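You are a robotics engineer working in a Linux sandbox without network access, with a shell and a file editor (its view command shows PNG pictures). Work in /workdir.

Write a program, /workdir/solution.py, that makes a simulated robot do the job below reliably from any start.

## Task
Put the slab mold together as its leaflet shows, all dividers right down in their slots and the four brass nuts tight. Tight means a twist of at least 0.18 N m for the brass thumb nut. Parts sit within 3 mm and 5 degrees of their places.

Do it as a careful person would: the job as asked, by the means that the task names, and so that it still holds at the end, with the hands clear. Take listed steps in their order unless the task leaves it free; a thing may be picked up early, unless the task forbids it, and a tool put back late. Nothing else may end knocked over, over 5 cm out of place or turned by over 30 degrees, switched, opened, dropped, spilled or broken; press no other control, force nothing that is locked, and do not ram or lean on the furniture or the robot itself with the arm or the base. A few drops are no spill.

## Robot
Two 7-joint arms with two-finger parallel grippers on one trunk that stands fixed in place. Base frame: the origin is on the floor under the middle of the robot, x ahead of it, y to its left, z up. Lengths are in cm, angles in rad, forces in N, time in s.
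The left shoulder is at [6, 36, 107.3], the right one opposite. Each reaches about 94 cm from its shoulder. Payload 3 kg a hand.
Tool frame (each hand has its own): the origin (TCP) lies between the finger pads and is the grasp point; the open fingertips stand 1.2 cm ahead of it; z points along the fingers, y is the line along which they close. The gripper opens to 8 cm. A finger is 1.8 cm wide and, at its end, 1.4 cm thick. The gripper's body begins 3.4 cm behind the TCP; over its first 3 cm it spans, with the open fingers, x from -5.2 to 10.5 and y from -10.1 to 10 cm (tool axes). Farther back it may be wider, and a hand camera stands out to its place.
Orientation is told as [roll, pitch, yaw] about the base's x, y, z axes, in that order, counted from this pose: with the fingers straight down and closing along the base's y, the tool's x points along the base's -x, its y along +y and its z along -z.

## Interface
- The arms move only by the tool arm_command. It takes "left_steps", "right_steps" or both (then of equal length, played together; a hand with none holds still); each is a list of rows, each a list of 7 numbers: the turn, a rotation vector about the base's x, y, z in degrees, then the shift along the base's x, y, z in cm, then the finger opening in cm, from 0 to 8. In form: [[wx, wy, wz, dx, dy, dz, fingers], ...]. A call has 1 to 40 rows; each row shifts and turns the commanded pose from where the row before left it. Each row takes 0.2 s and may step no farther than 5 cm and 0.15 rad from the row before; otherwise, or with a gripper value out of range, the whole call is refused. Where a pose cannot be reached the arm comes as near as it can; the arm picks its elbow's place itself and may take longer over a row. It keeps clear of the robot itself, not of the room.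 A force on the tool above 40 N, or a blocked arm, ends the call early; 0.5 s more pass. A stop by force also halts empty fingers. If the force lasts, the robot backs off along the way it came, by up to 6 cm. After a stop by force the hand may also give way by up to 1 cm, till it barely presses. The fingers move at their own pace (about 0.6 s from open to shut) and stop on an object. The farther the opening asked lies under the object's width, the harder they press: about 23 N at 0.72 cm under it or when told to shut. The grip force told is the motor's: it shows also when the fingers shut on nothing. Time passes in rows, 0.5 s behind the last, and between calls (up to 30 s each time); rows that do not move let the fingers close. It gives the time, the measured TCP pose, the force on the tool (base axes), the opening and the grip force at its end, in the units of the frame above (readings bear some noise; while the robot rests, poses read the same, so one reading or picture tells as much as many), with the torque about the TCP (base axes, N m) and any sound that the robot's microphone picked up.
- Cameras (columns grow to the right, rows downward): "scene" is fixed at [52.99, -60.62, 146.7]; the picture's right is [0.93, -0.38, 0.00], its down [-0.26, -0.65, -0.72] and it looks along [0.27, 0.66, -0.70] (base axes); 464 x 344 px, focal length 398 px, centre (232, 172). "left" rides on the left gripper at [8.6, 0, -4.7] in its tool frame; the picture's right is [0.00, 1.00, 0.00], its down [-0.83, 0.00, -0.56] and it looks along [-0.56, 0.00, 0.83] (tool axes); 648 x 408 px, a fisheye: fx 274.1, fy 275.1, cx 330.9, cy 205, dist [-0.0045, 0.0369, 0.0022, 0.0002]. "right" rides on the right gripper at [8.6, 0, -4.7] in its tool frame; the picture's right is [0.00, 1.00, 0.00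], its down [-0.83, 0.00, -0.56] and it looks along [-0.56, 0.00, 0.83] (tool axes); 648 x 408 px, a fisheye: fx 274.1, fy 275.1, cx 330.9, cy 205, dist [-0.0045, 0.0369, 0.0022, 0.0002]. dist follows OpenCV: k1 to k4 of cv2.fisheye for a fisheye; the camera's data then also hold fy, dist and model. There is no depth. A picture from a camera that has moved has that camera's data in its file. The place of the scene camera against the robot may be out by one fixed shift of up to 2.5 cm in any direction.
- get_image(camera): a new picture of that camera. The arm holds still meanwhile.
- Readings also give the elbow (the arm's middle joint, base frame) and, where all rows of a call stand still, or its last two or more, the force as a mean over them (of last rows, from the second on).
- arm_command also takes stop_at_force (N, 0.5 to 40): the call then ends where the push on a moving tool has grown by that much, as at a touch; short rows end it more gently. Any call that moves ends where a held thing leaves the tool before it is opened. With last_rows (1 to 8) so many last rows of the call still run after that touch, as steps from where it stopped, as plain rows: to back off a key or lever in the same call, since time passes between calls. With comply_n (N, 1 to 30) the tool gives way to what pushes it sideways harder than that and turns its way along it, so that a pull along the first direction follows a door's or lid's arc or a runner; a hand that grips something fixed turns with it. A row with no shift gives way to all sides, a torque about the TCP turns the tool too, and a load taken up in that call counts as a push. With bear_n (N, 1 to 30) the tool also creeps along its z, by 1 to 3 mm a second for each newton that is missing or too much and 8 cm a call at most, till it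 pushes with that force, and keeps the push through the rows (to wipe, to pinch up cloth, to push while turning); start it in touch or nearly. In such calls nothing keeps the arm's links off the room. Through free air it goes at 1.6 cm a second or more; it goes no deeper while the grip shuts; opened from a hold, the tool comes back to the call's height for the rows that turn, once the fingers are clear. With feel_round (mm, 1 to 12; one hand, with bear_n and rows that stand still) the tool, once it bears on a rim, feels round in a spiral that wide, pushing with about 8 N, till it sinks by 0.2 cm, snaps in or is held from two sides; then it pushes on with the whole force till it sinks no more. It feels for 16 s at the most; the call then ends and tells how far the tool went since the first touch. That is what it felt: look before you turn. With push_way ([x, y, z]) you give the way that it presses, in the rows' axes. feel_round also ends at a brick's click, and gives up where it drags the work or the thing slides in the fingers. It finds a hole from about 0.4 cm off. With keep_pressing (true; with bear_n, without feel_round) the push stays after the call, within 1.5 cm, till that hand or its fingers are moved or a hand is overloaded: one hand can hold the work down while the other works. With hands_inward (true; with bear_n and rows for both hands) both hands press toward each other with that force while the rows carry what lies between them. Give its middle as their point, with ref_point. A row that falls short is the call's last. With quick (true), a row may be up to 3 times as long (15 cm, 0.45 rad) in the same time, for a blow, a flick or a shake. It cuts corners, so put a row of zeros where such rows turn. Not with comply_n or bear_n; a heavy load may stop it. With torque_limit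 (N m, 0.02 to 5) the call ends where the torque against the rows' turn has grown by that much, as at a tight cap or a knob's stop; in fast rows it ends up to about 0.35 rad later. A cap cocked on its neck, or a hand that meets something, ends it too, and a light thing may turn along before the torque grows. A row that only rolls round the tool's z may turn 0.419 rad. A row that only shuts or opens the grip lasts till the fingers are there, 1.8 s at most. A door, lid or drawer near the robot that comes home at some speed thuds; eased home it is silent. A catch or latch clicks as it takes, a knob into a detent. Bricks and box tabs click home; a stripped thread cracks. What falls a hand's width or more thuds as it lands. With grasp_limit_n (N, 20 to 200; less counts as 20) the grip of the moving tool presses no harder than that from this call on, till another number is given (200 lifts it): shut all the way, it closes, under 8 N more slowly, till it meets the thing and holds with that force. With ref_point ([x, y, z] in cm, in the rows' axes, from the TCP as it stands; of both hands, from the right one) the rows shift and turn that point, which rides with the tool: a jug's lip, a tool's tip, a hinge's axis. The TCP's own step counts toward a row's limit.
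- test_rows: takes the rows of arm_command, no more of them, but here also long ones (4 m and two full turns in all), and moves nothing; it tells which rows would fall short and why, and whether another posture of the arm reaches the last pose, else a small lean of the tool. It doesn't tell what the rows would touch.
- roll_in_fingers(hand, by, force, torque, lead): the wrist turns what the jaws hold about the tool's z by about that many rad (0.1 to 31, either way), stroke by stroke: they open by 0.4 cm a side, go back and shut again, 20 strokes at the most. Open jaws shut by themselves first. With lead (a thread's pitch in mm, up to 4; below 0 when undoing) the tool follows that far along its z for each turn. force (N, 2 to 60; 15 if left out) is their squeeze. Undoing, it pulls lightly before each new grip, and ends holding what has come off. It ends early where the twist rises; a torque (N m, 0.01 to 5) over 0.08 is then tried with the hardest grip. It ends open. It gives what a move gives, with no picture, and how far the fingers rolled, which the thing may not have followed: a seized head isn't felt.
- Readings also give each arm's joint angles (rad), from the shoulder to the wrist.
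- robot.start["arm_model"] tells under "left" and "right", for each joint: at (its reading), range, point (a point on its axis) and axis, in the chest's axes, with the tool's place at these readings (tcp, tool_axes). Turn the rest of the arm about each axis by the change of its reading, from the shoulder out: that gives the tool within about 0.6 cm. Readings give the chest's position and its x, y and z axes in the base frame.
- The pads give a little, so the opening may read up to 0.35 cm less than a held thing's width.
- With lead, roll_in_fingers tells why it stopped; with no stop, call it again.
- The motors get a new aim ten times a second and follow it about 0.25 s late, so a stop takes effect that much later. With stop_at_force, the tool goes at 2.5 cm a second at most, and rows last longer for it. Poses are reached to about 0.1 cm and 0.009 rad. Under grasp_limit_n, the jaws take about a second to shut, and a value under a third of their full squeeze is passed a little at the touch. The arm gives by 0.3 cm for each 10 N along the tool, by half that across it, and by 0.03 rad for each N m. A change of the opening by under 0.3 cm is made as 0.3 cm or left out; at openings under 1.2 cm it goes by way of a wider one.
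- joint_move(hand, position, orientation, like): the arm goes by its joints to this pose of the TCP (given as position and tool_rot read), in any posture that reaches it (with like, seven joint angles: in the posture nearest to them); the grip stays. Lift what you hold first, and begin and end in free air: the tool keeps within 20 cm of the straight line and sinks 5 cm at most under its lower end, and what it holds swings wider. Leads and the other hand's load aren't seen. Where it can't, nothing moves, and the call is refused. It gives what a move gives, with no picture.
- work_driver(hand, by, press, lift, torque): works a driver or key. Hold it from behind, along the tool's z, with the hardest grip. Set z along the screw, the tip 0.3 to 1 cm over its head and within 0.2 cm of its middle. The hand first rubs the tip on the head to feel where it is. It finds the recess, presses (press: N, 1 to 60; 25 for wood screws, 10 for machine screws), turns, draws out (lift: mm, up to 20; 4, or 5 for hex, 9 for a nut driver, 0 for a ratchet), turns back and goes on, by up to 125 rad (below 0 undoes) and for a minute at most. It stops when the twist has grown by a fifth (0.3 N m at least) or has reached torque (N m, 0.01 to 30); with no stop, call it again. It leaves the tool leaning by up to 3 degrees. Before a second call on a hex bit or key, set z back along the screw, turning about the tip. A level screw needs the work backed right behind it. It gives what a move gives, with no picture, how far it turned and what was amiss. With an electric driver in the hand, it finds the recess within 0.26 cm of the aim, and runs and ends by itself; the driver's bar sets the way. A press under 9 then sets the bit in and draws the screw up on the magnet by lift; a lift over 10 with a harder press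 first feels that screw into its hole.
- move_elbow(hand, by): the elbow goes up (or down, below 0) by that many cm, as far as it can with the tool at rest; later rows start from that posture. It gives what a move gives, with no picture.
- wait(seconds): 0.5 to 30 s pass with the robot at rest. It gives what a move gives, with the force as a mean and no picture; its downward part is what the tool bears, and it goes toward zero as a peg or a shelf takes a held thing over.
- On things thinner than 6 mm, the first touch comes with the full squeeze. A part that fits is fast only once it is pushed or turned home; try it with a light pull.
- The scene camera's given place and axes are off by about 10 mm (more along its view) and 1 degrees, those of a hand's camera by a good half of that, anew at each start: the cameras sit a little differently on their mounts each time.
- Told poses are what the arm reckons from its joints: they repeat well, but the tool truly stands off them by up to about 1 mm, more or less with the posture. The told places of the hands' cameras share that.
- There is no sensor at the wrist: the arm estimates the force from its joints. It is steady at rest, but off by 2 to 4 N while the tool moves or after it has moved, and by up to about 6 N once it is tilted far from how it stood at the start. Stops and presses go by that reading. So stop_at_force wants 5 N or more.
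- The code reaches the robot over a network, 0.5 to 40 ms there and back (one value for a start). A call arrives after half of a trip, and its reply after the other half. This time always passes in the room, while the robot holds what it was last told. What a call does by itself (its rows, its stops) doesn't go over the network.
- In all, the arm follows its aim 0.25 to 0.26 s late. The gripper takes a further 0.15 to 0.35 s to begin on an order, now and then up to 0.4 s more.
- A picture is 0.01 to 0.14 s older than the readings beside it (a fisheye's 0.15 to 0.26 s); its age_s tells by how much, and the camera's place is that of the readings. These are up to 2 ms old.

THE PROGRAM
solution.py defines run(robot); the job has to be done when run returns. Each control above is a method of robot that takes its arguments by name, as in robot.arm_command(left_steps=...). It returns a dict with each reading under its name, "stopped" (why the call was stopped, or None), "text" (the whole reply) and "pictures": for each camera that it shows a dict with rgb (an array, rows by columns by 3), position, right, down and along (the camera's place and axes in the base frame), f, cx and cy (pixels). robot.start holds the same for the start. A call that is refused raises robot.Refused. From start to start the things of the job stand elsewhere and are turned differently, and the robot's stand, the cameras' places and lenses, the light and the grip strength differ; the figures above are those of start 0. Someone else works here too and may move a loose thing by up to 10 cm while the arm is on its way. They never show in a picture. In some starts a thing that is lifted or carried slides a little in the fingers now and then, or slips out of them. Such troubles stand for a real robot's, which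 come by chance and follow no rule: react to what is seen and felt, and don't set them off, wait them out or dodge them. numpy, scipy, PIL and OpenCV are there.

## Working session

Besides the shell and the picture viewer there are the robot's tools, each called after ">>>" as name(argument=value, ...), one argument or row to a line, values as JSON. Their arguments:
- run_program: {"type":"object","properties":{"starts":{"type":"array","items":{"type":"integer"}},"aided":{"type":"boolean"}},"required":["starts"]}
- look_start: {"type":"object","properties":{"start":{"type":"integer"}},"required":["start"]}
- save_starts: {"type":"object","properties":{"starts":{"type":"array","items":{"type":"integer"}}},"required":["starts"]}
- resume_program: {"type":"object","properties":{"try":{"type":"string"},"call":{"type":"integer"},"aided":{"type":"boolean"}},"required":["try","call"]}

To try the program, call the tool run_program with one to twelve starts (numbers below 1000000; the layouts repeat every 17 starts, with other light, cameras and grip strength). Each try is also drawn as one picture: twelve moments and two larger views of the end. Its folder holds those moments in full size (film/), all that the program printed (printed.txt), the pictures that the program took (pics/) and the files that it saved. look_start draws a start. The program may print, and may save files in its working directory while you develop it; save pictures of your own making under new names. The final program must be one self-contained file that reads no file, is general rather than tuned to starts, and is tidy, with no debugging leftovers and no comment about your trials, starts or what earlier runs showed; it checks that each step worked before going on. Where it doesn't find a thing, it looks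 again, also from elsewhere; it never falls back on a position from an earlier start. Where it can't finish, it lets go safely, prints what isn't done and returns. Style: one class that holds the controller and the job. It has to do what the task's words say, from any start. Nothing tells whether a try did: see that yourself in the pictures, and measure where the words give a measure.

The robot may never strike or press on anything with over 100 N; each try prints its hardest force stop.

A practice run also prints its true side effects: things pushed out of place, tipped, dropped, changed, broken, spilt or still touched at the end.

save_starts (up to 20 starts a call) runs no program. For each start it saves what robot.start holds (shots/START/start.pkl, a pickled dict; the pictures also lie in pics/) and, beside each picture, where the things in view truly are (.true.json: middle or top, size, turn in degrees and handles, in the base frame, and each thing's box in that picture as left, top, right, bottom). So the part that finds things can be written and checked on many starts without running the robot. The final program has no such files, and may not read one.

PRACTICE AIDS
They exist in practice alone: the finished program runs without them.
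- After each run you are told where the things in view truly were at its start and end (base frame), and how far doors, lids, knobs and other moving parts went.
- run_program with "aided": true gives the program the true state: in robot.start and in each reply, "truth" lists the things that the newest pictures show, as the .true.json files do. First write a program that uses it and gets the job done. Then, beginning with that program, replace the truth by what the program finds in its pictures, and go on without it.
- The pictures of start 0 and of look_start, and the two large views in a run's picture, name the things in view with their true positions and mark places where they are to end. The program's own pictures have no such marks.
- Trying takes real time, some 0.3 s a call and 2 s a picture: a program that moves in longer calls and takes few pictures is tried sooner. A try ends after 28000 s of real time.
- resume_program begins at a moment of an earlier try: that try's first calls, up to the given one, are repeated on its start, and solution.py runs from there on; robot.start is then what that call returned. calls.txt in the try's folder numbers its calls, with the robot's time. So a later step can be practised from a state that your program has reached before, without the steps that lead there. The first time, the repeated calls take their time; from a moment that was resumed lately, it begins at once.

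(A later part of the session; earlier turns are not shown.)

```bash
cd /workdir && cat src/c_find.py src/d_move.py
```

```text
    # ------------------------------------------------------------------ finding things

    def render(self, views):
        """Notes for each picture which material the known things and the grippers put at each pixel."""
        for view in views:
            camera, (width, height) = self.camera(view), view.lens.size
            pixels = np.mgrid[:height:2, :width:2][::-1].transpose(1, 2, 0) + .5
            scene = self.scene(view, self.things)
            met = cast(camera[:3, 3], rays_of(view.lens, pixels).reshape(-1, 3) @ camera[:3, :3].T, scene, self.table)[1]
            materials = np.uint8([shape.material for shape, _ in scene] + [TABLE])[met].reshape(pixels.shape[:2])
            view.known = cv2.resize(materials, (width, height), interpolation=cv2.INTER_NEAREST)

    def evidence(self, views, material, heights, cell):
        """For points over the table: in what share of the pictures they show a material that nothing explains."""
        axes = np.arange(*AREA[:2], cell), np.arange(*AREA[2:], cell), self.table + np.array(heights)
        points = np.stack(np.meshgrid(*axes, indexing='ij'), -1)
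        total, count = np.zeros(points.shape[:3]), np.zeros(points.shape[:3])
        for view in views:
            camera = self.camera(view)
            explained = view.known != TABLE if material == ANY else np.isin(view.known, (material, HAND))
            explained = cv2.dilate(np.uint8(explained), np.ones((7, 7), np.uint8)) > 0
            steep = (camera[2, 3] - points[..., 2]) / norm(points - camera[:3, 3], axis=-1)
            used = steep > .45
            pixels = project(view.lens, apply(inv(camera), points[used]))
            column, row = pixels.clip(0, view.lens.size - 1).round().astype(int).T
            weight = steep[used] ** 4 * in_picture(view.lens, pixels) * ~explained[row, column]
            total[used] += weight * view.classes[material][row, column] / 255
            count[used] += weight
        return total / (count + .03), points

    @staticmethod
    def footprints(chart, cell, length, width, rim):
        """The places (score, x, y, yaw) at which a rectangle stands out from its rim in a map, the best first."""
        half = int((np.hypot(length, width) / 2 + rim) / cell) + 2
        x, y = np.mgrid[-half:half + 1, -half:half + 1] * cell
        best, best_yaw = np.full(chart.shape, -1.), np.zeros(chart.shape)
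        for yaw in np.arange(0, np.pi, .04 if length > width else 4):
            along, across = x * np.cos(yaw) + y * np.sin(yaw), y * np.cos(yaw) - x * np.sin(yaw)
            beyond = np.maximum(abs(along) - length / 2, abs(across) - width / 2)
            inside, around = ramp(beyond, cell / 2, -cell / 2), (beyond > cell) & (beyond < rim + cell)
            ends = around & (abs(along) > length / 2) & (abs(across) < max(width / 2, cell))
            kernel = inside / inside.sum() - .6 * around / around.sum() - .15 * ends / ends.sum()
            score = cv2.filter2D(chart, -1, kernel, borderType=cv2.BORDER_CONSTANT)
            best_yaw[score > best], best = yaw, np.maximum(score, best)
        peaks = np.argwhere((best == ndimage.maximum_filter(best, int(2.5 / cell))) & (best > .25))
        return sorted(((best[i, j], AREA[0] + i * cell, AREA[2] + j * cell, best_yaw[i, j]) for i, j in peaks),
                      reverse=True)

    def nearest_views(self, views, place, count):
        def cost(view):
            return norm(self.camera(view)[:3, 3] - place) + 100 * (not self.visible(view, place[None])[1][0])
        return sorted(views, key=cost)[:count]

    def coloured(self, views, thing):
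        """The share of a thing's faces that show its colour, and how many of their points are in view."""
        others, low, high = [other for other in self.things if other is not thing], *thing.shape.bounds
        points = np.array(list(product(*[np.linspace(a, b, int((b - a) / .5) + 3)[1:-1] for a, b in zip(low, high)])))
        points = points[box_distance(points, thing.shape.boxes) < -.1] if len(thing.shape.boxes) else points
        shares = []
        for view in views:
            pixels, seen = self.visible(view, apply(self.where(thing, view), points), others)
            column, row = pixels[seen].round().astype(int).T
            shares.extend(view.classes[thing.shape.material][row, column] / 255)
        return (np.sum(shares) + 3) / (len(shares) + 3), len(shares)

    def overlaps(self, thing):
        """Whether the thing reaches well into one that is already known."""
        points = apply(self.where(thing), thing.shape.bounds.mean(0) + np.outer(
            np.linspace(-.4, .4, 9), (np.ptp(thing.shape.bounds[:, 0]), 0, 0)))
        return any((box_distance(apply(inv(self.where(other)), points), other.shape.bounds[None]) < .2).mean() > .3
                   for other in self.things if other.kind not in ('base', 'holder') and thing.kind != 'holder')

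    def missing(self):
        return [kind for kind, count in COUNT.items() if sum(thing.kind == kind for thing in self.things) < count]

    def find_base(self, views):
        self.render(views)
        chart = self.evidence(views, WHITE, [PLATE], .5)[0][..., 0]
        for _, x, y, yaw in self.footprints(chart, .5, 26, 17.2, 2)[:1]:
            return level(x, y, self.table, yaw)
        raise RuntimeError('the base is not to be seen')

    def calibrate(self, views):
        """Fits the base, the table's height and both cameras' mounts to the pictures."""
        base = self.base
        views = [view for view in views if norm(self.camera(view)[:2, 3] - base.link.frame[:2, 3]) < 26]
        for mount in self.mount.values():
            mount.spread = (.6, .6, 1.5, .01, .01, .01)
        for height, searches in ((.01, (20, 14, 9)), (.5, (8, 5, 3, 2, 2))):
            base.link.spread = (1, 1, height, .001, .001, .1)
            self.fit(views, [base], searches)
        for mount in self.mount.values():
            mount.spread = None
        self.table = base.link.frame[2, 3]
        base.link = link(level(*base.link.frame[:3, 3], heading(base.link.frame)), BASE_SPREAD)
        if base.match < .55:
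            raise RuntimeError('the cameras could not be calibrated on the base')

    def best_fit(self, guesses, views):
        """Fits rival guesses for one thing to the nearest pictures and gives the one that they bear out best."""
        views = self.nearest_views(views, guesses[0].link.frame[:3, 3], 6)
        for guess in guesses:
            self.fit(views, [guess], (8, 5, 3, 2))
        best = max(guesses, key=lambda guess: guess.support)
        best.colour = self.coloured(views, best)[0]
        return best

    def find_parts(self, views):
        """Adds the missing parts that these pictures show standing on the table or in the holder."""
        added = []
        for kind in self.missing():
            self.render(views)
            length, width, height = np.ptp(self.shapes[kind].bounds, axis=0)
            foot, top = HOLDER_FLOOR * (kind in ('blue', 'yellow')), min(height, WALL)
            chart = self.evidence(views, self.shapes[kind].material, foot + top * np.array([.5, .9]), .25)[0].mean(2)
            size, fitted = (2.3, 2.3) if kind == 'nut' else (length, width), []
            for _, x, y, yaw in self.footprints(chart, .25, *size, 1.)[:25 if kind == 'nut' else 6]:
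                guesses = [self.thing(kind, level(x, y, self.table + foot, yaw + turn))
                           for turn in (0, np.pi)[:1 + (kind in ('long', 'short'))]]
                if not self.overlaps(guesses[0]):
                    fitted.append(self.best_fit(guesses, views))
            for part in sorted(fitted, key=lambda part: -part.match * part.colour):
                if kind in self.missing() and part.match > .25 and part.colour > .4 and not self.overlaps(part):
                    self.things.append(part)
                    added.append(part)
        self.find_holder(views, [part for part in added if part.kind in ('blue', 'yellow')])
        for part in added:
            self.best_fit([part], views)
            if part.match < .4 or part.colour < .6:
                self.forget(part)

    def find_holder(self, views, dividers):
        """The holder lies under the dividers that stand; it is tried with each of its slots at the first of them."""
        if dividers and not any(thing.kind == 'holder' for thing in self.things):
            under = level(*dividers[0].link.frame[:2, 3], self.table, heading(dividers[0].link.frame))
            guesses = [self.thing('holder', under @ pose((0, (k - 2.5) * HOLDER_PITCH, 0))) for k in range(6)]
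            holder = self.best_fit(guesses, views)
            if holder.colour > .4:
                self.things.append(holder)

    def forget(self, thing):
        self.things = [other for other in self.things if other is not thing]

    def map_table(self, views):
        """Notes the outline of the table's top, and the outside of everything else that stands on it as points."""
        self.render(views)
        share, points = self.evidence(views, LIT, [0], 1.)
        patches = ndimage.label(ndimage.binary_opening((share[..., 0] > .5) & (points[:, :, 0, 0] < 92)))[0]
        top = np.bincount(patches.ravel())[patches] * (patches > 0) > 60
        self.ground = cv2.convexHull(np.float32(points[top][:, 0, :2]))
        share, points = self.evidence(views, ANY, (.7, 1.7, 2.7, 3.7, 4.7, 6, 8, 11, 14), 1.)
        filled = np.logical_and.accumulate(share > .75, axis=2)
        self.clutter = points[filled & ~ndimage.binary_erosion(filled)]

    def margin(self, thing, frame):
        """How far inside the table's edge a thing at this pose stands."""
        corners = apply(frame, list(product(*thing.shape.bounds.T)))
        return min(cv2.pointPolygonTest(self.ground, corner[:2].tolist(), True) for corner in corners)

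    # ------------------------------------------------------------------ moving

    def wrist_middle(self, hand, frame):
        """The yaw at which the wrist stands in the middle of its range, for a tool at this place."""
        x, y, _ = frame[:3, 3] - self.shoulder[hand]
        return np.arctan2(y, x) - .8 * SIDE[hand]

    def attitude(self, hand, frame):
        """A tool pose as place, tilt and yaw, with the yaw counted the way round that the wrist can go."""
        axis = np.cross((0, 0, 1), -frame[:3, 2])
        tilt = axis * np.arccos(min(1, -frame[2, 2])) / max(norm(axis), 1e-9)
        middle = self.wrist_middle(hand, frame)
        yaw = heading(pose(turn=-tilt) @ frame @ DOWN)
        return np.r_[frame[:3, 3], tilt, middle + (yaw - middle + np.pi) % (2 * np.pi) - np.pi]

    def spare_reach(self, hand, frame):
        """By how much the arm could stretch farther at this tool pose."""
        x, y, z = apply(inv(frame), self.shoulder[hand])
        return ARM - np.hypot(np.hypot(x, y) - WRIST_OFFSET, z + WRIST)

    def follow(self, hand, poses, opening=None, **options):
        """Moves through tool poses, one a row; tells whether the move ran to its end."""
        self.opening[hand] = self.opening[hand] if opening is None else opening
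        rows = [np.r_[np.degrees(twist(after @ inv(before))[3:]), (after - before)[:3, 3], self.opening[hand]].tolist()
                for before, after in zip([self.aim[hand]] + poses, poses)]
        for first in range(0, len(rows), 40):
            self.reading = self.robot.arm_command(**{hand + '_steps': rows[first:first + 40]}, **options)
            if self.reading['stopped']:
                break
        arrived = not self.reading['stopped'] and norm((self.tool_pose(hand) - poses[-1])[:3, 3]) < .8
        self.aim[hand] = poses[-1] if arrived else self.tool_pose(hand)
        return arrived

    def move(self, hand, goal, opening=None, step=3.5, **options):
        start, end = self.attitude(hand, self.aim[hand]), self.attitude(hand, goal)
        way = end - start
        count = int(max(norm(way[:3]) / step, (norm(way[3:6]) + abs(way[6])) / .14)) + 1
        between = np.linspace(start, end, count + 1)[1:]
        return self.follow(hand, [pose(a[:3], a[3:6]) @ level(0, 0, 0, a[6]) @ DOWN for a in between], opening, **options)

    def grip(self, hand, opening):
        self.follow(hand, [self.aim[hand]] * 7, opening)
        return self.reading[hand + '_grip_width']

    def rise(self, hand, height=TRAVEL):
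        missing = self.table + height - self.aim[hand][2, 3]
        return missing < .05 or (self.move(hand, raised(self.aim[hand], min(missing, 1.5)), step=.5)
                                 and self.move(hand, raised(self.aim[hand], max(missing - 1.5, 0)), step=1.5))

    def travel(self, hand, goal, opening=None):
        """Goes to a pose over the top of everything; larger turns are made near the robot, where there is room."""
        self.park(*(other for other in SIDE if other != hand))
        self.parked.discard(hand)
        self.rise(hand)
        start, over = self.aim[hand], raised(goal, max(0, self.table + TRAVEL - goal[2, 3]))
        stops = [over, goal]
        if norm(twist(inv(start) @ goal)[3:]) > .3:
            out = (start[:2, 3] + goal[:2, 3]) / 2 - self.shoulder[hand][:2]
            middle = np.r_[self.shoulder[hand][:2] + out * np.clip(norm(out), 58, 69) / norm(out),
                           max(start[2, 3], over[2, 3])]
            stops = [pose(middle - frame[:3, 3]) @ frame for frame in (start, goal)] + stops
        return all(self.move(hand, stop, opening) for stop in stops if not np.allclose(stop, self.aim[hand]))

    def park(self, *hands):
        """Takes hands out of the way, to their own side, and gives the arms their natural posture again."""
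        for hand in set(hands) - self.parked:
            self.rise(hand)
            self.reading = self.robot.joint_move(hand=hand, position=[62, 46 * SIDE[hand], self.table + 24],
                                                 orientation=[0, 0, 0], like=[0, .2, 0, 2.1, 0, .8, 0])
            self.aim[hand] = tool((62, 46 * SIDE[hand], self.table + 24), 0)
            self.parked.add(hand)

    # ------------------------------------------------------------------ planning

    def obstacles(self, *left_out):
        """Points on everything that stands about, but for the things left out and those in a hand."""
        points = [self.clutter]
        for thing in self.things:
            if not isinstance(thing.carrier, str) and all(thing is not other for other in left_out):
                points.append(apply(self.where(thing), thing.shape.points[::3]))
        return np.vstack(points)

    def pose_cost(self, hand, frame, opening, obstacles):
        """How awkward a tool pose is for the reach, the wrist and the room around the gripper."""
        spare = self.spare_reach(hand, frame)
        turned = abs(self.attitude(hand, frame)[6] - self.wrist_middle(hand, frame))
        if spare < .8 or turned > 2.7:
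            return np.inf
        boxes, local = gripper_boxes(opening), apply(inv(frame), obstacles)
        lowest = frame[2, 3] + (boxes[:6] * frame[2, :3]).min(1).sum(1).min()
        room = box_distance(local[(abs(local) < (12, 12, 14)).all(1)], boxes).min(initial=9)
        if room < .1 or lowest < self.table + 1:
            return np.inf
        return .4 * max(0, 3.5 - spare) ** 2 + .2 * turned + 4 * max(0, turned - 2.3) + 6 * max(0, .9 - room) ** 2

    @staticmethod
    def grasps(kind):
        """The ways (cost, tool pose in the part's frame, skew) to take a part. A skewed grip turns it into line."""
        wall = kind in ('long', 'short')
        offsets = np.arange(-4, 5) * {'long': 1.85, 'short': 1.35}[kind] if wall else (0,)
        yaws = np.arange(0, 2 * np.pi, np.pi / 12 if kind == 'nut' else np.pi)
        skews = np.arange(-4, 5) / 4 if wall else (0,)
        for offset, yaw, lean, skew in product(offsets, yaws, np.radians(np.arange(-35, 41, 5)), skews):
            height = .45 + .87 * np.cos(lean) + .9 * abs(np.sin(lean)) if kind == 'nut' else 3 if wall else 4.8
            grasp = tool((offset, 0, height), yaw, lean) @ pose((0, 0, -.3))
            yield .5 * abs(offset) + max(3 * lean, -4 * lean) + 20 * abs(skew), grasp, skew

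    @staticmethod
    def skewed(frame, grasp, skew):
        """A part's pose after fingers that close at a skew have turned it into line."""
        return frame @ pose(grasp[:3, 3]) @ pose(turn=(0, 0, skew)) @ pose(-grasp[:3, 3])

    @staticmethod
    def clear_opening(part, skew=0.):
        """An opening that goes round the part with some room."""
        return max(1.4, np.ptp(part.shape.bounds[:, 1]) + .9 + 4.5 * abs(skew))

    def plan(self, part, goals, limit=np.inf):
        """The cheapest way to take a part, by a grasp within the limit, and set it at one of the goals (cost, pose)."""
        here, others, best = self.where(part), self.obstacles(part), Record(cost=np.inf)
        around, place_costs = np.vstack([others, apply(here, part.shape.points[::3])]), {}
        for (cost, grasp, skew), hand in product(sorted(self.grasps(part.kind), key=lambda way: way[0]), SIDE):
            if cost >= min(best.cost, limit):
                continue
            turned = self.skewed(here, grasp, skew)
            cost += self.pose_cost(hand, turned @ grasp, self.clear_opening(part, skew), around)
            if cost >= best.cost or (skew and self.room(part, turned, others) < .7):
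                continue
            for k, (extra, goal) in enumerate(goals):
                key = hand, k, grasp.tobytes()
                if cost + extra < best.cost and key not in place_costs:
                    place_costs[key] = self.pose_cost(hand, goal @ grasp, self.clear_opening(part), others)
                if cost + extra + place_costs.get(key, np.inf) < best.cost:
                    best = Record(cost=cost + extra + place_costs[key], part=part, hand=hand, grasp=grasp, skew=skew,
                                  goal=goal, index=k)
        return best if np.isfinite(best.cost) else None

    @staticmethod
    def room(thing, frame, points):
        """How far the nearest of the points is from a thing at this pose."""
        return box_distance(apply(inv(frame), points), thing.shape.bounds[None]).min()

    def resting_places(self, part, avoid=(), count=12):
        """Free places (cost, pose) to set a part down within easy reach, clear of the base poses to avoid."""
        here, others, places = self.where(part), self.obstacles(part), []
        for x, y, yaw in product(np.arange(60, 83, 2.), np.arange(*AREA[2:], 2.),
                                 (0.,) if part.kind == 'nut' else np.arange(4) * np.pi / 4):
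            frame = level(x, y, self.table, yaw)
            spare = max(self.spare_reach(hand, tool((x, y, self.table + 3), 0)) for hand in SIDE)
            if spare > 4 and self.margin(part, frame) > 2:
                room = self.room(part, frame, others)
                if room > 1.5 and not self.in_way(part, frame, [self.where(self.base), *avoid]):
                    places.append((.1 * norm((frame - here)[:2, 3]) + max(0, 4 - room), frame))
        places = sorted(places, key=lambda place: place[0])[:count]
        if part.kind == 'short' and avoid:
            taken = [other.link.frame[1, 3] for other in self.things if other.carrier is self.base]
            places += [(-3, self.where(self.base) @ pose((0, y, PLATE))) for y in (-2, 2)
                       if all(abs(y - other) > 2.5 for other in taken)]
        return [(cost, frame @ pose(turn=(0, 0, turn))) for cost, frame in places for turn in (0, np.pi)]

    def in_way(self, thing, frame, base_poses):
        """Whether a thing at this pose would touch the base at one of these poses."""
        points = apply(frame, thing.shape.points[::3])
        return any(self.room(self.base, base, points) < 1 for base in base_poses)
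```

```bash
cd /workdir && cat src/e_job.py && cat dev/build.py dev/tail.py
```

```text
    # ------------------------------------------------------------------ keeping track

    def sweep(self, xs, ys):
        """Pictures from straight above the crossings of these lines, each by the hand of its side."""
        views = []
        for hand, side in sorted(SIDE.items(), reverse=True):
            own = [y for y in ys if side * (y - 6) > -3]
            for k, x in enumerate(xs):
                for y in own[::-side * (-1) ** k]:
                    frame = tool((x, y, self.table + 20), 0)
                    frame = tool(frame[:3, 3], self.wrist_middle(hand, frame) - 2.2 * side, .5)
                    if self.spare_reach(hand, frame) > 2 and self.travel(hand, frame):
                        views.append(self.look(hand, ARM_SPREAD))
        return views

    def survey(self):
        """Finds the base, calibrates the cameras on it, then finds the parts and whatever else stands about."""
        views = self.sweep((63, 80), (-26, -15, -4, 7, 20, 32, 44, 56))
        self.base = self.thing('base', self.find_base(views))
        self.things = [self.base]
        x, y, _ = self.base.link.frame[:3, 3]
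        for hand, side in SIDE.items():
            for back, yaw, lean in ((6, -1.57, 0), (8, 0, -.35), (12, 0, .17), (8, 1.05, 0)):
                frame = tool((x - back, np.clip(y + 5 * side, *sorted((0, 36 * side))), self.table + 17), yaw * side, lean)
                if self.spare_reach(hand, frame) > 1.5 and self.travel(hand, frame):
                    views.append(self.look(hand, ARM_SPREAD))
        self.calibrate(views)
        self.find_parts(views)
        self.find_parts(views)
        self.map_table(views)

    def search(self, lost=()):
        """Looks over the table anew, from places that change each time, for things that are not where they were."""
        self.searches += 1
        shift = (0, 4, -4)[self.searches % 3]
        views = self.sweep((63 + abs(shift), 80 + shift), np.arange(-26, 57, 11.5) + shift)
        for thing in lost:
            self.forget(thing)
        self.render(views)
        for thing in [thing for thing in self.things if thing.carrier is None and thing is not self.base]:
            if self.coloured(self.nearest_views(views, self.where(thing)[:3, 3], 6), thing)[0] < .6:
                self.forget(thing)
        self.find_parts(views)

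    def measure(self, views, things, searches=(8, 4, 2)):
        """Fits things to new pictures; tells whether the first matches. One that doesn't match keeps its pose."""
        before = [(thing.link.frame, thing.link.belief) for thing in things]
        self.fit(views, things, searches)
        for thing, poses in zip(things, before):
            thing.matches = thing.match > .27 and thing.shown > 15
            if not thing.matches:
                thing.link.frame, thing.link.belief = poses
        return things[0].matches

    def fitted(self, *kinds):
        """The parts in the mold, or those of some kinds."""
        return [thing for thing in self.things if thing.slot is not None and (thing.kind in kinds or not kinds)]

    def measure_mold(self, hand, part, slot):
        """Measures the mold from over both ends of a slot, with the tool turned as it will be for the held part."""
        frame = self.where(self.base) @ slot
        turned, views = self.hold_at(part, frame), []
        sight, eye = turned[:3, :3] @ (-.37, 0, .93), (turned @ self.mount[hand].frame)[:3, 3] - turned[:3, 3]
        aside = np.clip(inv(slot)[1, 3], -5, 5)
        over = raised(turned, self.table + TRAVEL + 1.5 - turned[2, 3])
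        for end in apply(frame, part.shape.bounds * (1, 0, 0) + (0, aside, 0)):
            place = end + sight * (over[2, 3] + eye[2] - self.table - PLATE - WALL) / sight[2] - eye
            frames = [pose(np.r_[share * (place - over[:3, 3])[:2], 0]) @ over for share in np.linspace(1, 0, 8)]
            self.travel(hand, max(frames, key=lambda frame: min(self.spare_reach(hand, frame), 1.5)))
            views.append(self.look(hand))
        self.travel(hand, over)
        return self.measure(views, [self.base] + self.fitted(), (12, 6, 3, 2))

    def rest(self, part, carrier, frame, spread):
        part.carrier = carrier
        part.link = link(frame if carrier is None else inv(self.where(carrier)) @ frame, spread)

    # ------------------------------------------------------------------ taking and setting down

    def approach(self, plan):
        """Puts the open fingers round the part, looking at it on the way; False if it isn't as it was."""
        part, hand = plan.part, plan.hand
        planned = self.skewed(self.where(part), plan.grasp, plan.skew) @ plan.grasp
        over = raised(planned, self.table + TRAVEL - 3.5 - planned[2, 3])
        if not self.travel(hand, over, self.clear_opening(part, plan.skew)):
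            return False
        for searches in ((12, 6, 3, 2), (5, 2)):
            view = self.look(hand)
            things = [part] + [self.base] * (part.slot is not None)
            if not self.measure([view], things, searches):
                self.search([part])
                return False
            frame = self.skewed(self.where(part), plan.grasp, plan.skew) @ plan.grasp
            if norm((frame - planned)[:3, 3]) > 1:
                return False
            if not (self.move(hand, raised(frame, max(0, self.aim[hand][2, 3] - frame[2, 3])))
                    and self.move(hand, frame, step=.5, stop_at_force=10)):
                return False
        return True

    def take(self, plan):
        """Shuts the fingers on the part and lifts it; tells whether it came along."""
        part, hand = plan.part, plan.hand
        self.grip(hand, 0.)
        part.carrier, part.slot, part.link, part.grasp = hand, None, link(np.eye(4), GRASPED), link(inv(plan.grasp))
        if self.holds(part) and self.rise(hand):
            self.measure([self.look(hand)], [part], (12, 6, 3, 2))
        return self.holds(part)

    def pick(self, plan):
        return self.approach(plan) and (self.take(plan) or self.give_up(plan.part))

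    def holds(self, part):
        """Whether the fingers are still on the part."""
        thickness = np.ptp(part.shape.bounds[:, 1])
        return .55 * thickness < self.reading[part.carrier + '_grip_width'] < thickness + .25

    def steady(self, part):
        """Measures the held part again; tells whether it sits in the fingers as it did."""
        frame, match = part.link.frame, part.match
        self.measure([self.look(part.carrier)], [part])
        return self.holds(part) and part.match > .6 * match and norm((part.link.frame - frame)[:3, 3]) < .15

    def give_up(self, part):
        """Opens the hand that has lost a part, and looks for the part."""
        self.grip(part.carrier, self.clear_opening(part))
        self.forget(part)
        self.search()
        return False

    @staticmethod
    def hold_at(part, frame):
        """The tool pose that brings the held part to this pose."""
        return frame @ inv(part.link.frame @ part.grasp.frame)

    def release(self, part, carrier, frame, spread):
        hand = part.carrier
        self.grip(hand, self.clear_opening(part))
        self.rest(part, carrier, frame, spread)
        self.rise(hand)

    def stand(self, part, frame):
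        """Brings the held part over a pose and lowers it till it stands there; tells whether it is still held."""
        hand, goal = part.carrier, self.hold_at(part, frame)
        if self.travel(hand, raised(goal, 5)):
            self.move(hand, raised(goal, -.15), step=.25, stop_at_force=8)
        return self.holds(part)

    def set_down(self, part, frame):
        if self.stand(part, frame):
            self.release(part, self.base if frame[2, 3] > self.table + 1 else None, frame, ON_TABLE)
        else:
            self.give_up(part)

    def spare_place(self, part):
        """A free place on the table for the held part, as near as may be."""
        hand, others = part.carrier, self.obstacles()

        def cost(place):
            goal = self.hold_at(part, place[1])
            turn = abs(self.attitude(hand, goal) - self.attitude(hand, self.aim[hand]))[6]
            return place[0] + turn + self.pose_cost(hand, goal, self.clear_opening(part), others)
        return min(self.resting_places(part, count=150), key=cost)[1]

    def regrip(self, plan):
        """Stands the held part on the table between the opened fingers, where it rights itself, and takes it anew."""
        part, hand = plan.part, plan.hand
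        self.rise(hand, TRAVEL + 4)
        place = self.spare_place(part)
        if not self.stand(part, place):
            return False
        self.grip(hand, self.clear_opening(part))
        self.move(hand, place @ plan.grasp, step=.25, stop_at_force=8)
        return self.take(plan)

    # ------------------------------------------------------------------ fitting parts into the mold

    def slots(self, kind):
        """Where parts of a kind belong, in the base's frame, the ones nearer to the robot first."""
        frames = {'long': [level(0, s * STUD_Y, PLATE, (1 - s) * np.pi / 2) for s in (1, -1)],
                  'short': [level(s * SHORT_X, 0, PLATE, -s * np.pi / 2) for s in (1, -1)],
                  'blue': [level(0, s * BLUE_Y, PLATE) for s in (1, -1)],
                  'yellow': [level(x, 0, PLATE, np.pi / 2) for x in YELLOW_X],
                  'nut': [level(a * STUD_X, b * STUD_Y, PLATE + WALL) for a in (1, -1) for b in (1, -1)]}[kind]
        return sorted(frames, key=lambda frame: round((self.where(self.base) @ frame)[0, 3]))

    def seat(self, part, slot):
        """The part's pose in its slot, shifted to where the grooves that take its ends have come to stand."""
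        if part.kind in TAKER:
            ends = []
            for end in apply(slot, part.shape.bounds * (1, 0, 0)):
                wall = min(self.fitted(TAKER[part.kind]), key=lambda wall: norm(wall.slot[:3, 3] - end))
                ends.append(apply(wall.link.frame @ inv(wall.slot), end + (0, 0, WALL))[:2])
            slot = level(*np.mean(ends, 0), PLATE, np.arctan2(*(ends[1] - ends[0])[::-1]))
        return self.where(self.base) @ slot

    def miss(self, part, frame):
        """How far the two ends of the held part's foot are off this pose, in its axes."""
        ends = part.shape.bounds * (.92, 0, 0)
        return apply(inv(frame) @ self.where(part), ends) - ends

    def line_up(self, hand, part, frame):
        """Brings the held part to a pose, correcting the aim till the arm's reading is as near as it gets."""
        goal = self.hold_at(part, frame)
        self.move(hand, goal, step=.6, stop_at_force=10)
        for attempt in range(14):
            self.reading = self.robot.wait(seconds=.5)
            miss = self.miss(part, frame)
            if abs(miss[:, :2]).max() < .025 + .003 * attempt and abs(miss[:, 2]).max() < .15:
                break
            self.move(hand, self.aim[hand] @ pose(*.7 * twist(inv(self.tool_pose(hand)) @ goal).reshape(2, 3)))

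    def lower(self, hand, part, frame, force=8):
        """Lowers the held part straight down to the height of a pose, or till it meets something."""
        return self.move(hand, raised(self.aim[hand], (frame - self.where(part))[2, 3]), step=.2, stop_at_force=force)

    def wiggle(self, hand, part, seat):
        """Works the held part to and fro while it sinks a little, so that it finds its way past an edge."""
        start, phases = self.aim[hand], np.linspace(0, 2 * np.pi, 121)[1:]
        ways = np.c_[.13 * np.sin(3 * phases), .18 * np.sin(9 * phases), -.08 * phases]
        self.follow(hand, [pose(seat[:3, :3] @ way) @ start for way in ways], stop_at_force=14)
        self.move(hand, raised(start, (self.aim[hand] - start)[2, 3]))

    def insert(self, hand, part, seat, attempt):
        """Lowers the held wall or divider into its slot; tells whether it is right down."""
        entry = STUD_TOP - PLATE if part.kind == 'long' else WALL
        self.line_up(hand, part, raised(seat, entry + .5))
        if attempt:
            self.lower(hand, part, raised(seat, entry + .1))
            self.wiggle(hand, part, seat)
        for _ in range(3):
            self.lower(hand, part, raised(seat, -.25))
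            if not self.holds(part) or self.miss(part, seat)[:, 2].mean() < .3:
                return self.holds(part)
            self.wiggle(hand, part, seat)
        return False

    def start_nut(self, hand, part, seat, attempt):
        """Feels the held nut onto its stud; tells whether it has sunk over the tip."""
        tip = STUD_TOP - PLATE - WALL
        self.line_up(hand, part, raised(seat, tip + .5))
        self.lower(hand, part, raised(seat, tip))
        self.reading = self.robot.arm_command(**{hand + '_steps': [[0] * 7] * 3}, bear_n=8, feel_round=3 + attempt)
        self.aim[hand] = self.tool_pose(hand)
        miss = self.miss(part, seat).mean(0)
        return self.holds(part) and .3 < miss[2] < tip - .2 and norm(miss[:2]) < .5

    def tighten(self, hand):
        """Runs a started nut down its stud, till two strokes in a row have met the torque that makes it tight."""
        stops = 0
        for _ in range(12):
            self.reading = self.robot.roll_in_fingers(hand=hand, by=4 * np.pi, force=23, torque=TIGHT, lead=1)
            self.aim[hand], self.opening[hand] = self.tool_pose(hand), self.reading[hand + '_grip_width']
            stops = stops + 1 if 'torque' in (self.reading['stopped'] or '') else 0
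            if stops == 2:
                return
        raise RuntimeError('a nut does not get tight')

    def put_in(self, plan, slot):
        """Puts the held part into its slot, gripping it anew after each failure; False if the part got lost."""
        part, hand = plan.part, plan.hand
        for attempt in range(8):
            if not self.measure_mold(hand, part, slot):
                raise RuntimeError('the mold is not to be seen')
            seat = self.seat(part, slot)
            if self.steady(part) and (self.start_nut if part.kind == 'nut' else self.insert)(hand, part, seat, attempt):
                if part.kind == 'nut':
                    self.tighten(hand)
                self.release(part, self.base, self.where(self.base) @ slot, IN_MOLD)
                self.park(*[hand] * (part.kind == 'nut'))
                part.slot = slot
                return True
            if not (self.holds(part) and self.regrip(plan)):
                return self.give_up(part)
        raise RuntimeError(f'a {NAME[part.kind]} does not go in')

    def install(self, kind, slot):
        """Fills one slot."""
        turns = {'blue': 2, 'yellow': 2, 'nut': 8}.get(kind, 1)
        variants = [slot @ pose(turn=(0, 0, 2 * np.pi * k / turns)) for k in range(turns)]
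        for attempt in range(12):
            limit = .1 if kind == 'nut' else 3 if kind in ('long', 'short') and attempt < 4 else np.inf
            loose = [thing for thing in self.things if thing.kind == kind and thing.slot is None]
            goals = [(0, self.where(self.base) @ variant) for variant in variants]
            plans = [plan for part in loose if (plan := self.plan(part, goals, limit))]
            if not loose:
                self.search()
            elif not plans:
                self.shift(loose)
            elif self.pick(plan := min(plans, key=lambda plan: plan.cost)) and self.put_in(plan, variants[plan.index]):
                return
        raise RuntimeError(f'a {NAME[kind]} could not be found and taken')

    def shift(self, parts, avoid=()):
        """Moves the handiest of these parts to a free place within easy reach."""
        plans = [plan for part in parts if (plan := self.plan(part, self.resting_places(part, avoid)))]
        if not plans:
            raise RuntimeError(f'a {NAME[parts[0].kind]} is out of reach')
        plan = min(plans, key=lambda plan: plan.cost)
        if self.pick(plan):
            self.set_down(plan.part, plan.goal)

    # ------------------------------------------------------------------ moving the base

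    def lane(self, goal):
        start = self.where(self.base)
        return [pose(share * (goal - start)[:3, 3]) @ start for share in np.linspace(0, 1, 6)[1:]]

    def working_place(self):
        """A pose of the base, drawn toward the robot, at which the hand nearer to the nuts reaches all studs."""
        nuts = [self.where(thing)[1, 3] for thing in self.things if thing.kind == 'nut']
        hand, places = 'left' if sum(nuts) >= 0 else 'right', []
        for x, y in product(np.arange(0, 15.1, .5), range(-8, 9, 2)):
            frame = pose((-x, y, 0)) @ self.where(self.base)
            spare = min(self.spare_reach(hand, tool((frame @ slot)[:3, 3], 0)) for slot in self.slots('nut'))
            blocking = sum({'short': 1, 'nut': 2, 'long': 4}.get(thing.kind, 30) for thing in self.blocking(frame))
            overhang = max(0, -1.5 - self.margin(self.base, frame))
            places.append((.1 * x + .5 * abs(y) + 8 * max(0, 1.8 - spare) + 20 * overhang + blocking, frame))
        return min(places, key=lambda place: place[0])[1]

    def blocking(self, goal):
        lane = self.lane(goal)
        return [thing for thing in self.things if thing.carrier is None and thing is not self.base
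                and self.in_way(thing, self.where(thing), lane)]

    def slide_base(self, goal):
        """Clears the way, takes the mold by its nearer long wall and slides it to the goal."""
        for _ in range(12):
            if norm((self.where(self.base) - goal)[:2, 3]) < .6:
                return
            if parts := [thing for thing in self.blocking(goal) if thing.kind != 'holder']:
                self.shift(parts, self.lane(goal))
                continue
            wall = min(self.fitted('long'), key=lambda wall: self.where(wall)[0, 3])
            plan = self.plan(wall, [(0, goal @ wall.link.frame)])
            if plan is None:
                break
            if self.approach(plan):
                self.grip(plan.hand, 0.)
                carried = inv(self.aim[plan.hand]) @ self.where(self.base)
                self.move(plan.hand, goal @ inv(carried), step=.6)
                slid = level(*(self.tool_pose(plan.hand) @ carried)[:2, 3], self.table, heading(goal))
                self.rest(self.base, None, slid, BASE_SPREAD)
                self.grip(plan.hand, self.clear_opening(wall))
                self.rise(plan.hand)
                self.measure([self.look(plan.hand)], [self.base] + self.fitted(), (12, 6, 3, 2))
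        raise RuntimeError('the base could not be slid to its place')

    # ------------------------------------------------------------------ the job

    def steps(self):
        near, far = self.slots('long')
        home = self.where(self.base)
        yield 'the first long wall', lambda: self.install('long', near)
        yield 'drawing the base within reach', lambda: self.slide_base(self.working_place())
        yield 'the second long wall', lambda: self.install('long', far)
        for kind in ('short', 'blue', 'yellow', 'nut'):
            for number, slot in enumerate(self.slots(kind), 1):
                yield f'{NAME[kind]} {number}', lambda kind=kind, slot=slot: self.install(kind, slot)
        yield 'putting the mold back', lambda: self.slide_base(home)


"""build.py [key=value ...]: solution.py = src + dev tail; 'final' builds the clean program"""
import sys,glob,os
src=''.join(open(f).read() for f in sorted(glob.glob('/workdir/src/[a-y]_*.py')))
open('/workdir/dev/sol.py','w').write(src)
if sys.argv[1:]==['final']: out=src+open('/workdir/src/z_run.py').read()
else:
    cfg={}
    for a in sys.argv[1:]:
        k,v=a.split('='); cfg[k]=int(v) if v.lstrip('-').isdigit() else v
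    if 'resume' in cfg:
        r,k=cfg['resume'].split(':'); cfg['resume']=f'/workdir/runs/{r}/ck{k}.pkl'
        import pickle; print('resume try',r,'call',pickle.load(open(cfg['resume'],'rb'))['_call'])
    extra=open(cfg['extra']).read() if 'extra' in cfg else ''
    out=src+open('/workdir/dev/tail.py').read().replace('#CFG#',repr(cfg)).replace('#EXTRA#',extra)
compile(out,'solution.py','exec'); open('/workdir/solution.py','w').write(out)


# ---- development tail (never part of the final program)
import pickle, time, traceback, os, functools
CFG = #CFG#
np.set_printoptions(precision=2, suppress=True, linewidth=200)
LOG = open('log.txt', 'w')
class Proxy:
    def __init__(s, r): s.r, s.start, s.n, s.t, s.pic = r, r.start, 0, 0, 0; s.Refused = r.Refused; s.truth = []
    def __getattr__(s, name):
        def call(**k):
            s.n += 1
            try: r = getattr(s.r, name)(**k)
            except s.Refused as e: log('REFUSED', name, e); raise
            s.t = r.get('time', s.t)
            if name == 'get_image': s.pic = s.n; t = r.get('truth') or []; s.truth = t if isinstance(t, list) else sum(t.values(), [])
            if name == 'roll_in_fingers': log('  rolled', r[k['hand'] + '_position'])
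            if r.get('stopped'): log('STOP', name, r['stopped'][:150].replace('the force on the tool changed by as much as was asked; the commanded pose now lies on the row', 'force'))
            extra = [l for l in r.get('text', '').split('\n') if name != 'get_image' and l.strip() and not l.startswith(('left_', 'right_', 'chest', 'time:')) and 'joints allow' not in l and 'stops so far' not in l and not l.startswith('truth') and not (r.get('stopped') and r['stopped'] in l)]
            if extra: log('TEXT', ' | '.join(extra)[:600])
            return r
        return call
PX = None
def log(*a):
    LOG.write('%d %.0fs %s\n' % (PX.n, PX.t, ' '.join(str(x) for x in a))); LOG.flush()
def tw(T): return (twist(T) * [1, 1, 1, 57.3, 57.3, 57.3]).round(2)
def wrap(name, show):
    f = getattr(MoldBuilder, name)
    def g(self, *a, **k):
        r = f(self, *a, **k)
        try: show(self, r, *a, **k)
        except Exception as e: log('logfail', name, repr(e))
        return r
    setattr(MoldBuilder, name, g)
def s_fit(m, ms, views, things, searches=None):
    m._ms = ms
def fm(a): return '[' + ' '.join('%.2f' % x for x in np.ravel(a)) + ']'
TN = {'long': 'long mold', 'short': 'short mold', 'blue': 'long div', 'yellow': 'cross div', 'nut': 'nut', 'base': 'mold base', 'holder': 'holder'}
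def truth_of(m, p):
    c = apply(m.where(p), p.shape.bounds.mean(0)); ts = [t for t in PX.truth if TN[p.kind] in t['name']]
    return c, min(ts, key=lambda t: norm(c - t['centre'])) if ts else None
def terr(m, p):
    c, t = truth_of(m, p)
    if not t: return ''
    return ' E%s y%.1f t%s' % (fm(c - t['centre']), t['yaw'] if p.kind == 'nut' else (np.degrees(heading(m.where(p))) - t['yaw'] + 90) % 180 - 90, t['tilt'])
def s_measure(m, r, views, parts, searches=None):
    p = parts[0]
    rel = tw(p.link.frame if not isinstance(p.carrier, str) else inv(p.link.belief) @ p.link.frame)
    out = '%s[%s] m%.2f n%d %s' % (p.kind, p.carrier if isinstance(p.carrier, str) else 'T' if p.carrier is None else 'B', p.match, p.shown, fm(rel))
    out += terr(m, p)
    log('  measure', r, out, *['%s%.0f/%d%s' % (t.kind[0], 100 * t.match, t.shown, '' if t.matches else '!') + (fm(tw(inv(t.link.belief) @ t.link.frame)[[0, 1, 2, 5]]) if CFG.get('v') else '') for t in parts[1:]])
    if CFG.get('draw', 1):
        os.makedirs('fit', exist_ok=True)
        for v in views:
            im = cv2.resize(np.uint8(v.image.clip(0, 255)), None, fx=2, fy=2, interpolation=cv2.INTER_CUBIC)
            for e in m._ms:
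                if e.view is v:
                    for u, x, w in zip(e.found - e.across * e.miss[:, None], e.miss, e.weight):
                        cv2.circle(im, tuple(int(c) for c in (u + .5) * 2), 1, (0, 0, 255) if w < .2 else (0, 255, 0) if abs(x) < 1 else (255, 0, 0), -1)
            cv2.imwrite('fit/%d_%s.jpg' % (v._n, v.hand), im[:, :, ::-1])
def s_approach(m, r, plan):
    m._grasp = plan.grasp
    log('approach', r, plan.part.kind, plan.hand, 'cost %.1f' % plan.cost, 'off %.1f lean %.0f skew %.2f' % (plan.grasp[0, 3], np.degrees(np.arcsin(plan.grasp[2, 0])), plan.skew), m.where(plan.part)[:3, 3])
_measure = MoldBuilder.measure
def measure(m, views, things, searches=(8, 4, 2)):
    if CFG.get('dump'):
        os.makedirs('dump', exist_ok=True)
        d = {k: v for k, v in m.__dict__.items() if k not in ('robot', '_ms', 'clutter', 'reading', 'shapes')}
        d['reading'] = {k: v for k, v in m.reading.items() if k != 'pictures'}; d['_truth'] = PX.truth
        vs = [Record(**{**v.__dict__, 'image': cv2.imencode('.png', np.uint8((v.image / v._bal).round()))[1], 'classes': None}) for v in views]
        class Pk(pickle.Pickler):
            def persistent_id(s, o): return next((k for k, sh in m.shapes.items() if o is sh), None)
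        with open('dump/%04d.pkl' % PX.n, 'wb') as fh: Pk(fh).dump((d, vs, things, searches))
    return _measure(m, views, things, searches)
MoldBuilder.measure = measure
wrap('fit', s_fit); wrap('measure', s_measure); wrap('approach', s_approach)
wrap('look', lambda m, r, *a: r.__dict__.update(_n=PX.pic, _bal=m.balance[r.hand]))
wrap('line_up', lambda m, r, hand, part, frame: log('  lined up', fm(m.miss(part, frame))))
wrap('lower', lambda m, r, hand, part, frame, *a: log('  lowered', r, fm(m.miss(part, frame)), 'h %.2f' % (frame[2, 3] - m.table - PLATE), 'F', m.reading[hand + '_ft_force'], 'M', m.reading[hand + '_moment']))
wrap('grip', lambda m, r, hand, opening: log('grip', hand, '%.1f' % opening, r, m.reading[hand + '_gripper_force']))
wrap('follow', lambda m, r, hand, poses, *a, **k: r or log('NOT ARRIVED', hand, poses[-1][:3, 3], m.reading[hand + '_position'], m.reading[hand + '_joint angles'] if not m.reading['stopped'] else '', m.reading[hand + '_ft_force']))
wrap('find_parts', lambda m, r, v: log('found', 'missing', m.missing(), ' '.join('%s(%.0f,%.0f)%.0f' % (t.kind[0], *m.where(t)[:2, 3], 100 * t.match) for t in m.things if t.carrier is None)))
wrap('wiggle', lambda m, r, hand, part, seat: log('  wiggled', fm(m.miss(part, seat)), 'F', m.reading[hand + '_ft_force']))
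wrap('insert', lambda m, r, hand, part, seat, attempt: log('INSERT', part.kind, r, attempt, fm(m.miss(part, seat))))
wrap('start_nut', lambda m, r, hand, part, seat, attempt: log('INSERT', part.kind, r, attempt, fm(m.miss(part, seat).mean(0))))
wrap('steady', lambda m, r, part: r or log('UNSTEADY', part.kind, m.reading[part.carrier + '_grip_width']))
wrap('regrip', lambda m, r, plan: log('REGRIP', r))
wrap('search', lambda m, r, *a: log('SEARCH done'))
#EXTRA#
def dump(m, name):
    d = {k: v for k, v in m.__dict__.items() if k not in ('robot', 'reading', 'view', '_ms')}
    pickle.dump(d, open(name, 'wb'))
def run(robot):
    global PX
    PX = Proxy(robot); t0 = time.time(); first = 0; name = 'survey'
    try:
        if CFG.get('resume'):
            m = MoldBuilder.__new__(MoldBuilder); m.__dict__.update(pickle.load(open(CFG['resume'], 'rb')))
            m.robot, m.reading, first, PX.n = PX, robot.start, m._step, m._call
            m.shapes = mold_shapes()
            for t in m.things: t.shape = m.shapes[t.kind]
        else:
            m = MoldBuilder(PX); m.survey(); m._home = m.where(m.base)
        keep = m.base.link.frame; m.base.link.frame = m._home; steps = list(m.steps()); m.base.link.frame = keep
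        for k, (name, step) in enumerate(steps):
            if k < first: continue
            m._step, m._call = k, PX.n; dump(m, 'ck%d.pkl' % k); log('=== STEP', k, name)
            if k == CFG.get('stop'): break
            step()
        else: name = 'ALL DONE'
        if CFG.get('then'): globals()[CFG['then']](m)
    except Exception as e:
        log('FAILED', traceback.format_exc()); name += ' ' + repr(e)
    log('end', name); print(name, 'real %.0f' % (time.time() - t0))
```

```bash
cd /workdir; ls runs | tail -30; cat dev/off.py; cat dev/dumps.py; cat dev/ed.py
```

```text
007_start14
007_start16
007_start3
007_start4
007_start6
007_start8
007_start9
008_start0
009_start0
009_start3
010_start0
010_start3
010_start8
011_start0
012_start0
013_start0
014_start0
015_start0
016_start19
016_start22
016_start24
016_start28
016_start32
016_start34
016_start35
016_start38
016_start42
016_start43
016_start44
016_start48
"""offline helpers: load the solution's class and feed it recorded views"""
import sys,glob,pickle,time,json
import numpy as np, cv2
sys.path.insert(0,'/workdir/dev')
np.set_printoptions(precision=2,suppress=True,linewidth=160)
src=''.join(open(f).read() for f in sorted(glob.glob('/workdir/src/[a-y]_*.py')))
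if open('/workdir/dev/sol.py').read()!=src:
    import os; open('/tmp/sol%d'%os.getpid(),'w').write(src); os.system('cp /tmp/sol%d /workdir/dev/.s%d; mv /workdir/dev/.s%d /workdir/dev/sol.py'%((os.getpid(),)*3))
from sol import *
import sol
from lay import layout
class Fake:
    def __init__(s,start): s.start=pickle.load(open(f'/workdir/shots/{start}/start.pkl','rb'))
    def wait(s,seconds): return s.d['read']
    def get_image(s,camera): return {'pictures':{camera:s.d['pic']}}
def survey(start):
    r=Fake(start); m=MoldBuilder(r); V=[]
    for d in pickle.load(open(f'/workdir/runs/007_start{start}/D.pkl','rb')): r.d=d; V.append(m.look(d['hand'],ARM_SPREAD))
    return m,V
def draw(view,measured,sc=2):
    im=cv2.resize(np.uint8(view.image.clip(0,255)),None,fx=sc,fy=sc,interpolation=cv2.INTER_CUBIC)
    for e in measured:
        if e.view is view:
            for u,r,w in zip(e.found-e.across*e.miss[:,None],e.miss,e.weight):
                x,y=np.int32((u+.5)*sc)
                if 0<=x<im.shape[1] and 0<=y<im.shape[0]: im[y,x]=(0,0,255) if w<.2 else (0,255,0) if abs(r)<1 else (255,0,0)
    return im
def save(im,name='a'): cv2.imwrite(f'/workdir/v/{name}.png',im[:,:,::-1] if im.ndim==3 else im)
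STARTS=[0,1,3,4,6,8,9,10,12,13,14,16]
def shot_of(f):
    d=json.load(open(f)); d={k:np.array(v) if isinstance(v,list) else v for k,v in d.items()}
    d['rgb']=cv2.imread(f[:-5]+'.png')[:,:,::-1].copy(); return d
def replay(run,count):
    """survey views of a run, from its pictures"""
    r=Fake(0); st=r.start
    mount={h:inv(pose(st[h+'_position'],Rotation.from_euler('xyz',st[h+'_tool_rot']).as_rotvec())@DOWN)@told_camera(st['pictures'][h]) for h in SIDE}
    def read(h,T): return {h+'_position':T[:3,3],h+'_tool_rot':Rotation.from_matrix((T@DOWN)[:3,:3]).as_euler('xyz'),h+'_grip_width':8.}
    for h in SIDE:
        st['pictures'][h]=shot_of(f'/workdir/runs/{run}/pics/000_{h}.json'); st.update(read(h,told_camera(st['pictures'][h])@inv(mount[h])))
    m=MoldBuilder(r); V=[]
    for f in sorted(glob.glob(f'/workdir/runs/{run}/pics/*.json'),key=lambda f:int(f.split('/')[-1].split('_')[0]))[3:3+count]:
        h=f[:-5].split('_')[-1]; o='left' if h=='right' else 'right'; s=shot_of(f)
        r.d={'pic':s,'read':{**read(h,told_camera(s)@inv(mount[h])),**read(o,tool((62,46*SIDE[o],98),0))}}
        V.append(m.look(h,ARM_SPREAD))
    return m,V
import sys; sys.path.insert(0,'/workdir/dev')
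from off import *
SH=mold_shapes()
class Un(pickle.Unpickler):
    def persistent_load(s,k): return SH[k]
def load(path,classes=False):
    d,vs,things,searches=Un(open(path,'rb')).load()
    m=MoldBuilder.__new__(MoldBuilder); m.__dict__.update(d); m.shapes=SH
    for v in vs:
        v.image=cv2.imdecode(v.image,1)*v._bal
        if classes: v.classes=colour_classes(v.image)
    return m,vs,things,searches
TN = {'long': 'long mold', 'short': 'short mold', 'blue': 'long div', 'yellow': 'cross div', 'nut': 'nut', 'base': 'mold base', 'holder': 'holder'}
def terr(m,p,view=None):
    c = apply(m.where(p,view), p.shape.bounds.mean(0)); ts = [t for t in m._truth if TN[p.kind] in t['name']]
    return c-min(ts, key=lambda t: norm(c - t['centre']))['centre'] if ts else np.full(3,np.nan)
class F:
    def __init__(s,p): s.p='/workdir/'+p; s.s=open(s.p).read()
    def rep(s,a,b):
        assert s.s.count(a)==1,(s.s.count(a),a); s.s=s.s.replace(a,b); return s
    def between(s,a,b,new):
        i=s.s.index(a); j=s.s.index(b,i) if b else len(s.s); s.s=s.s[:i]+new+s.s[j:]; return s
    def __enter__(s): return s
    def __exit__(s,t,*a):
        if t is None: open(s.p,'w').write(s.s)
```

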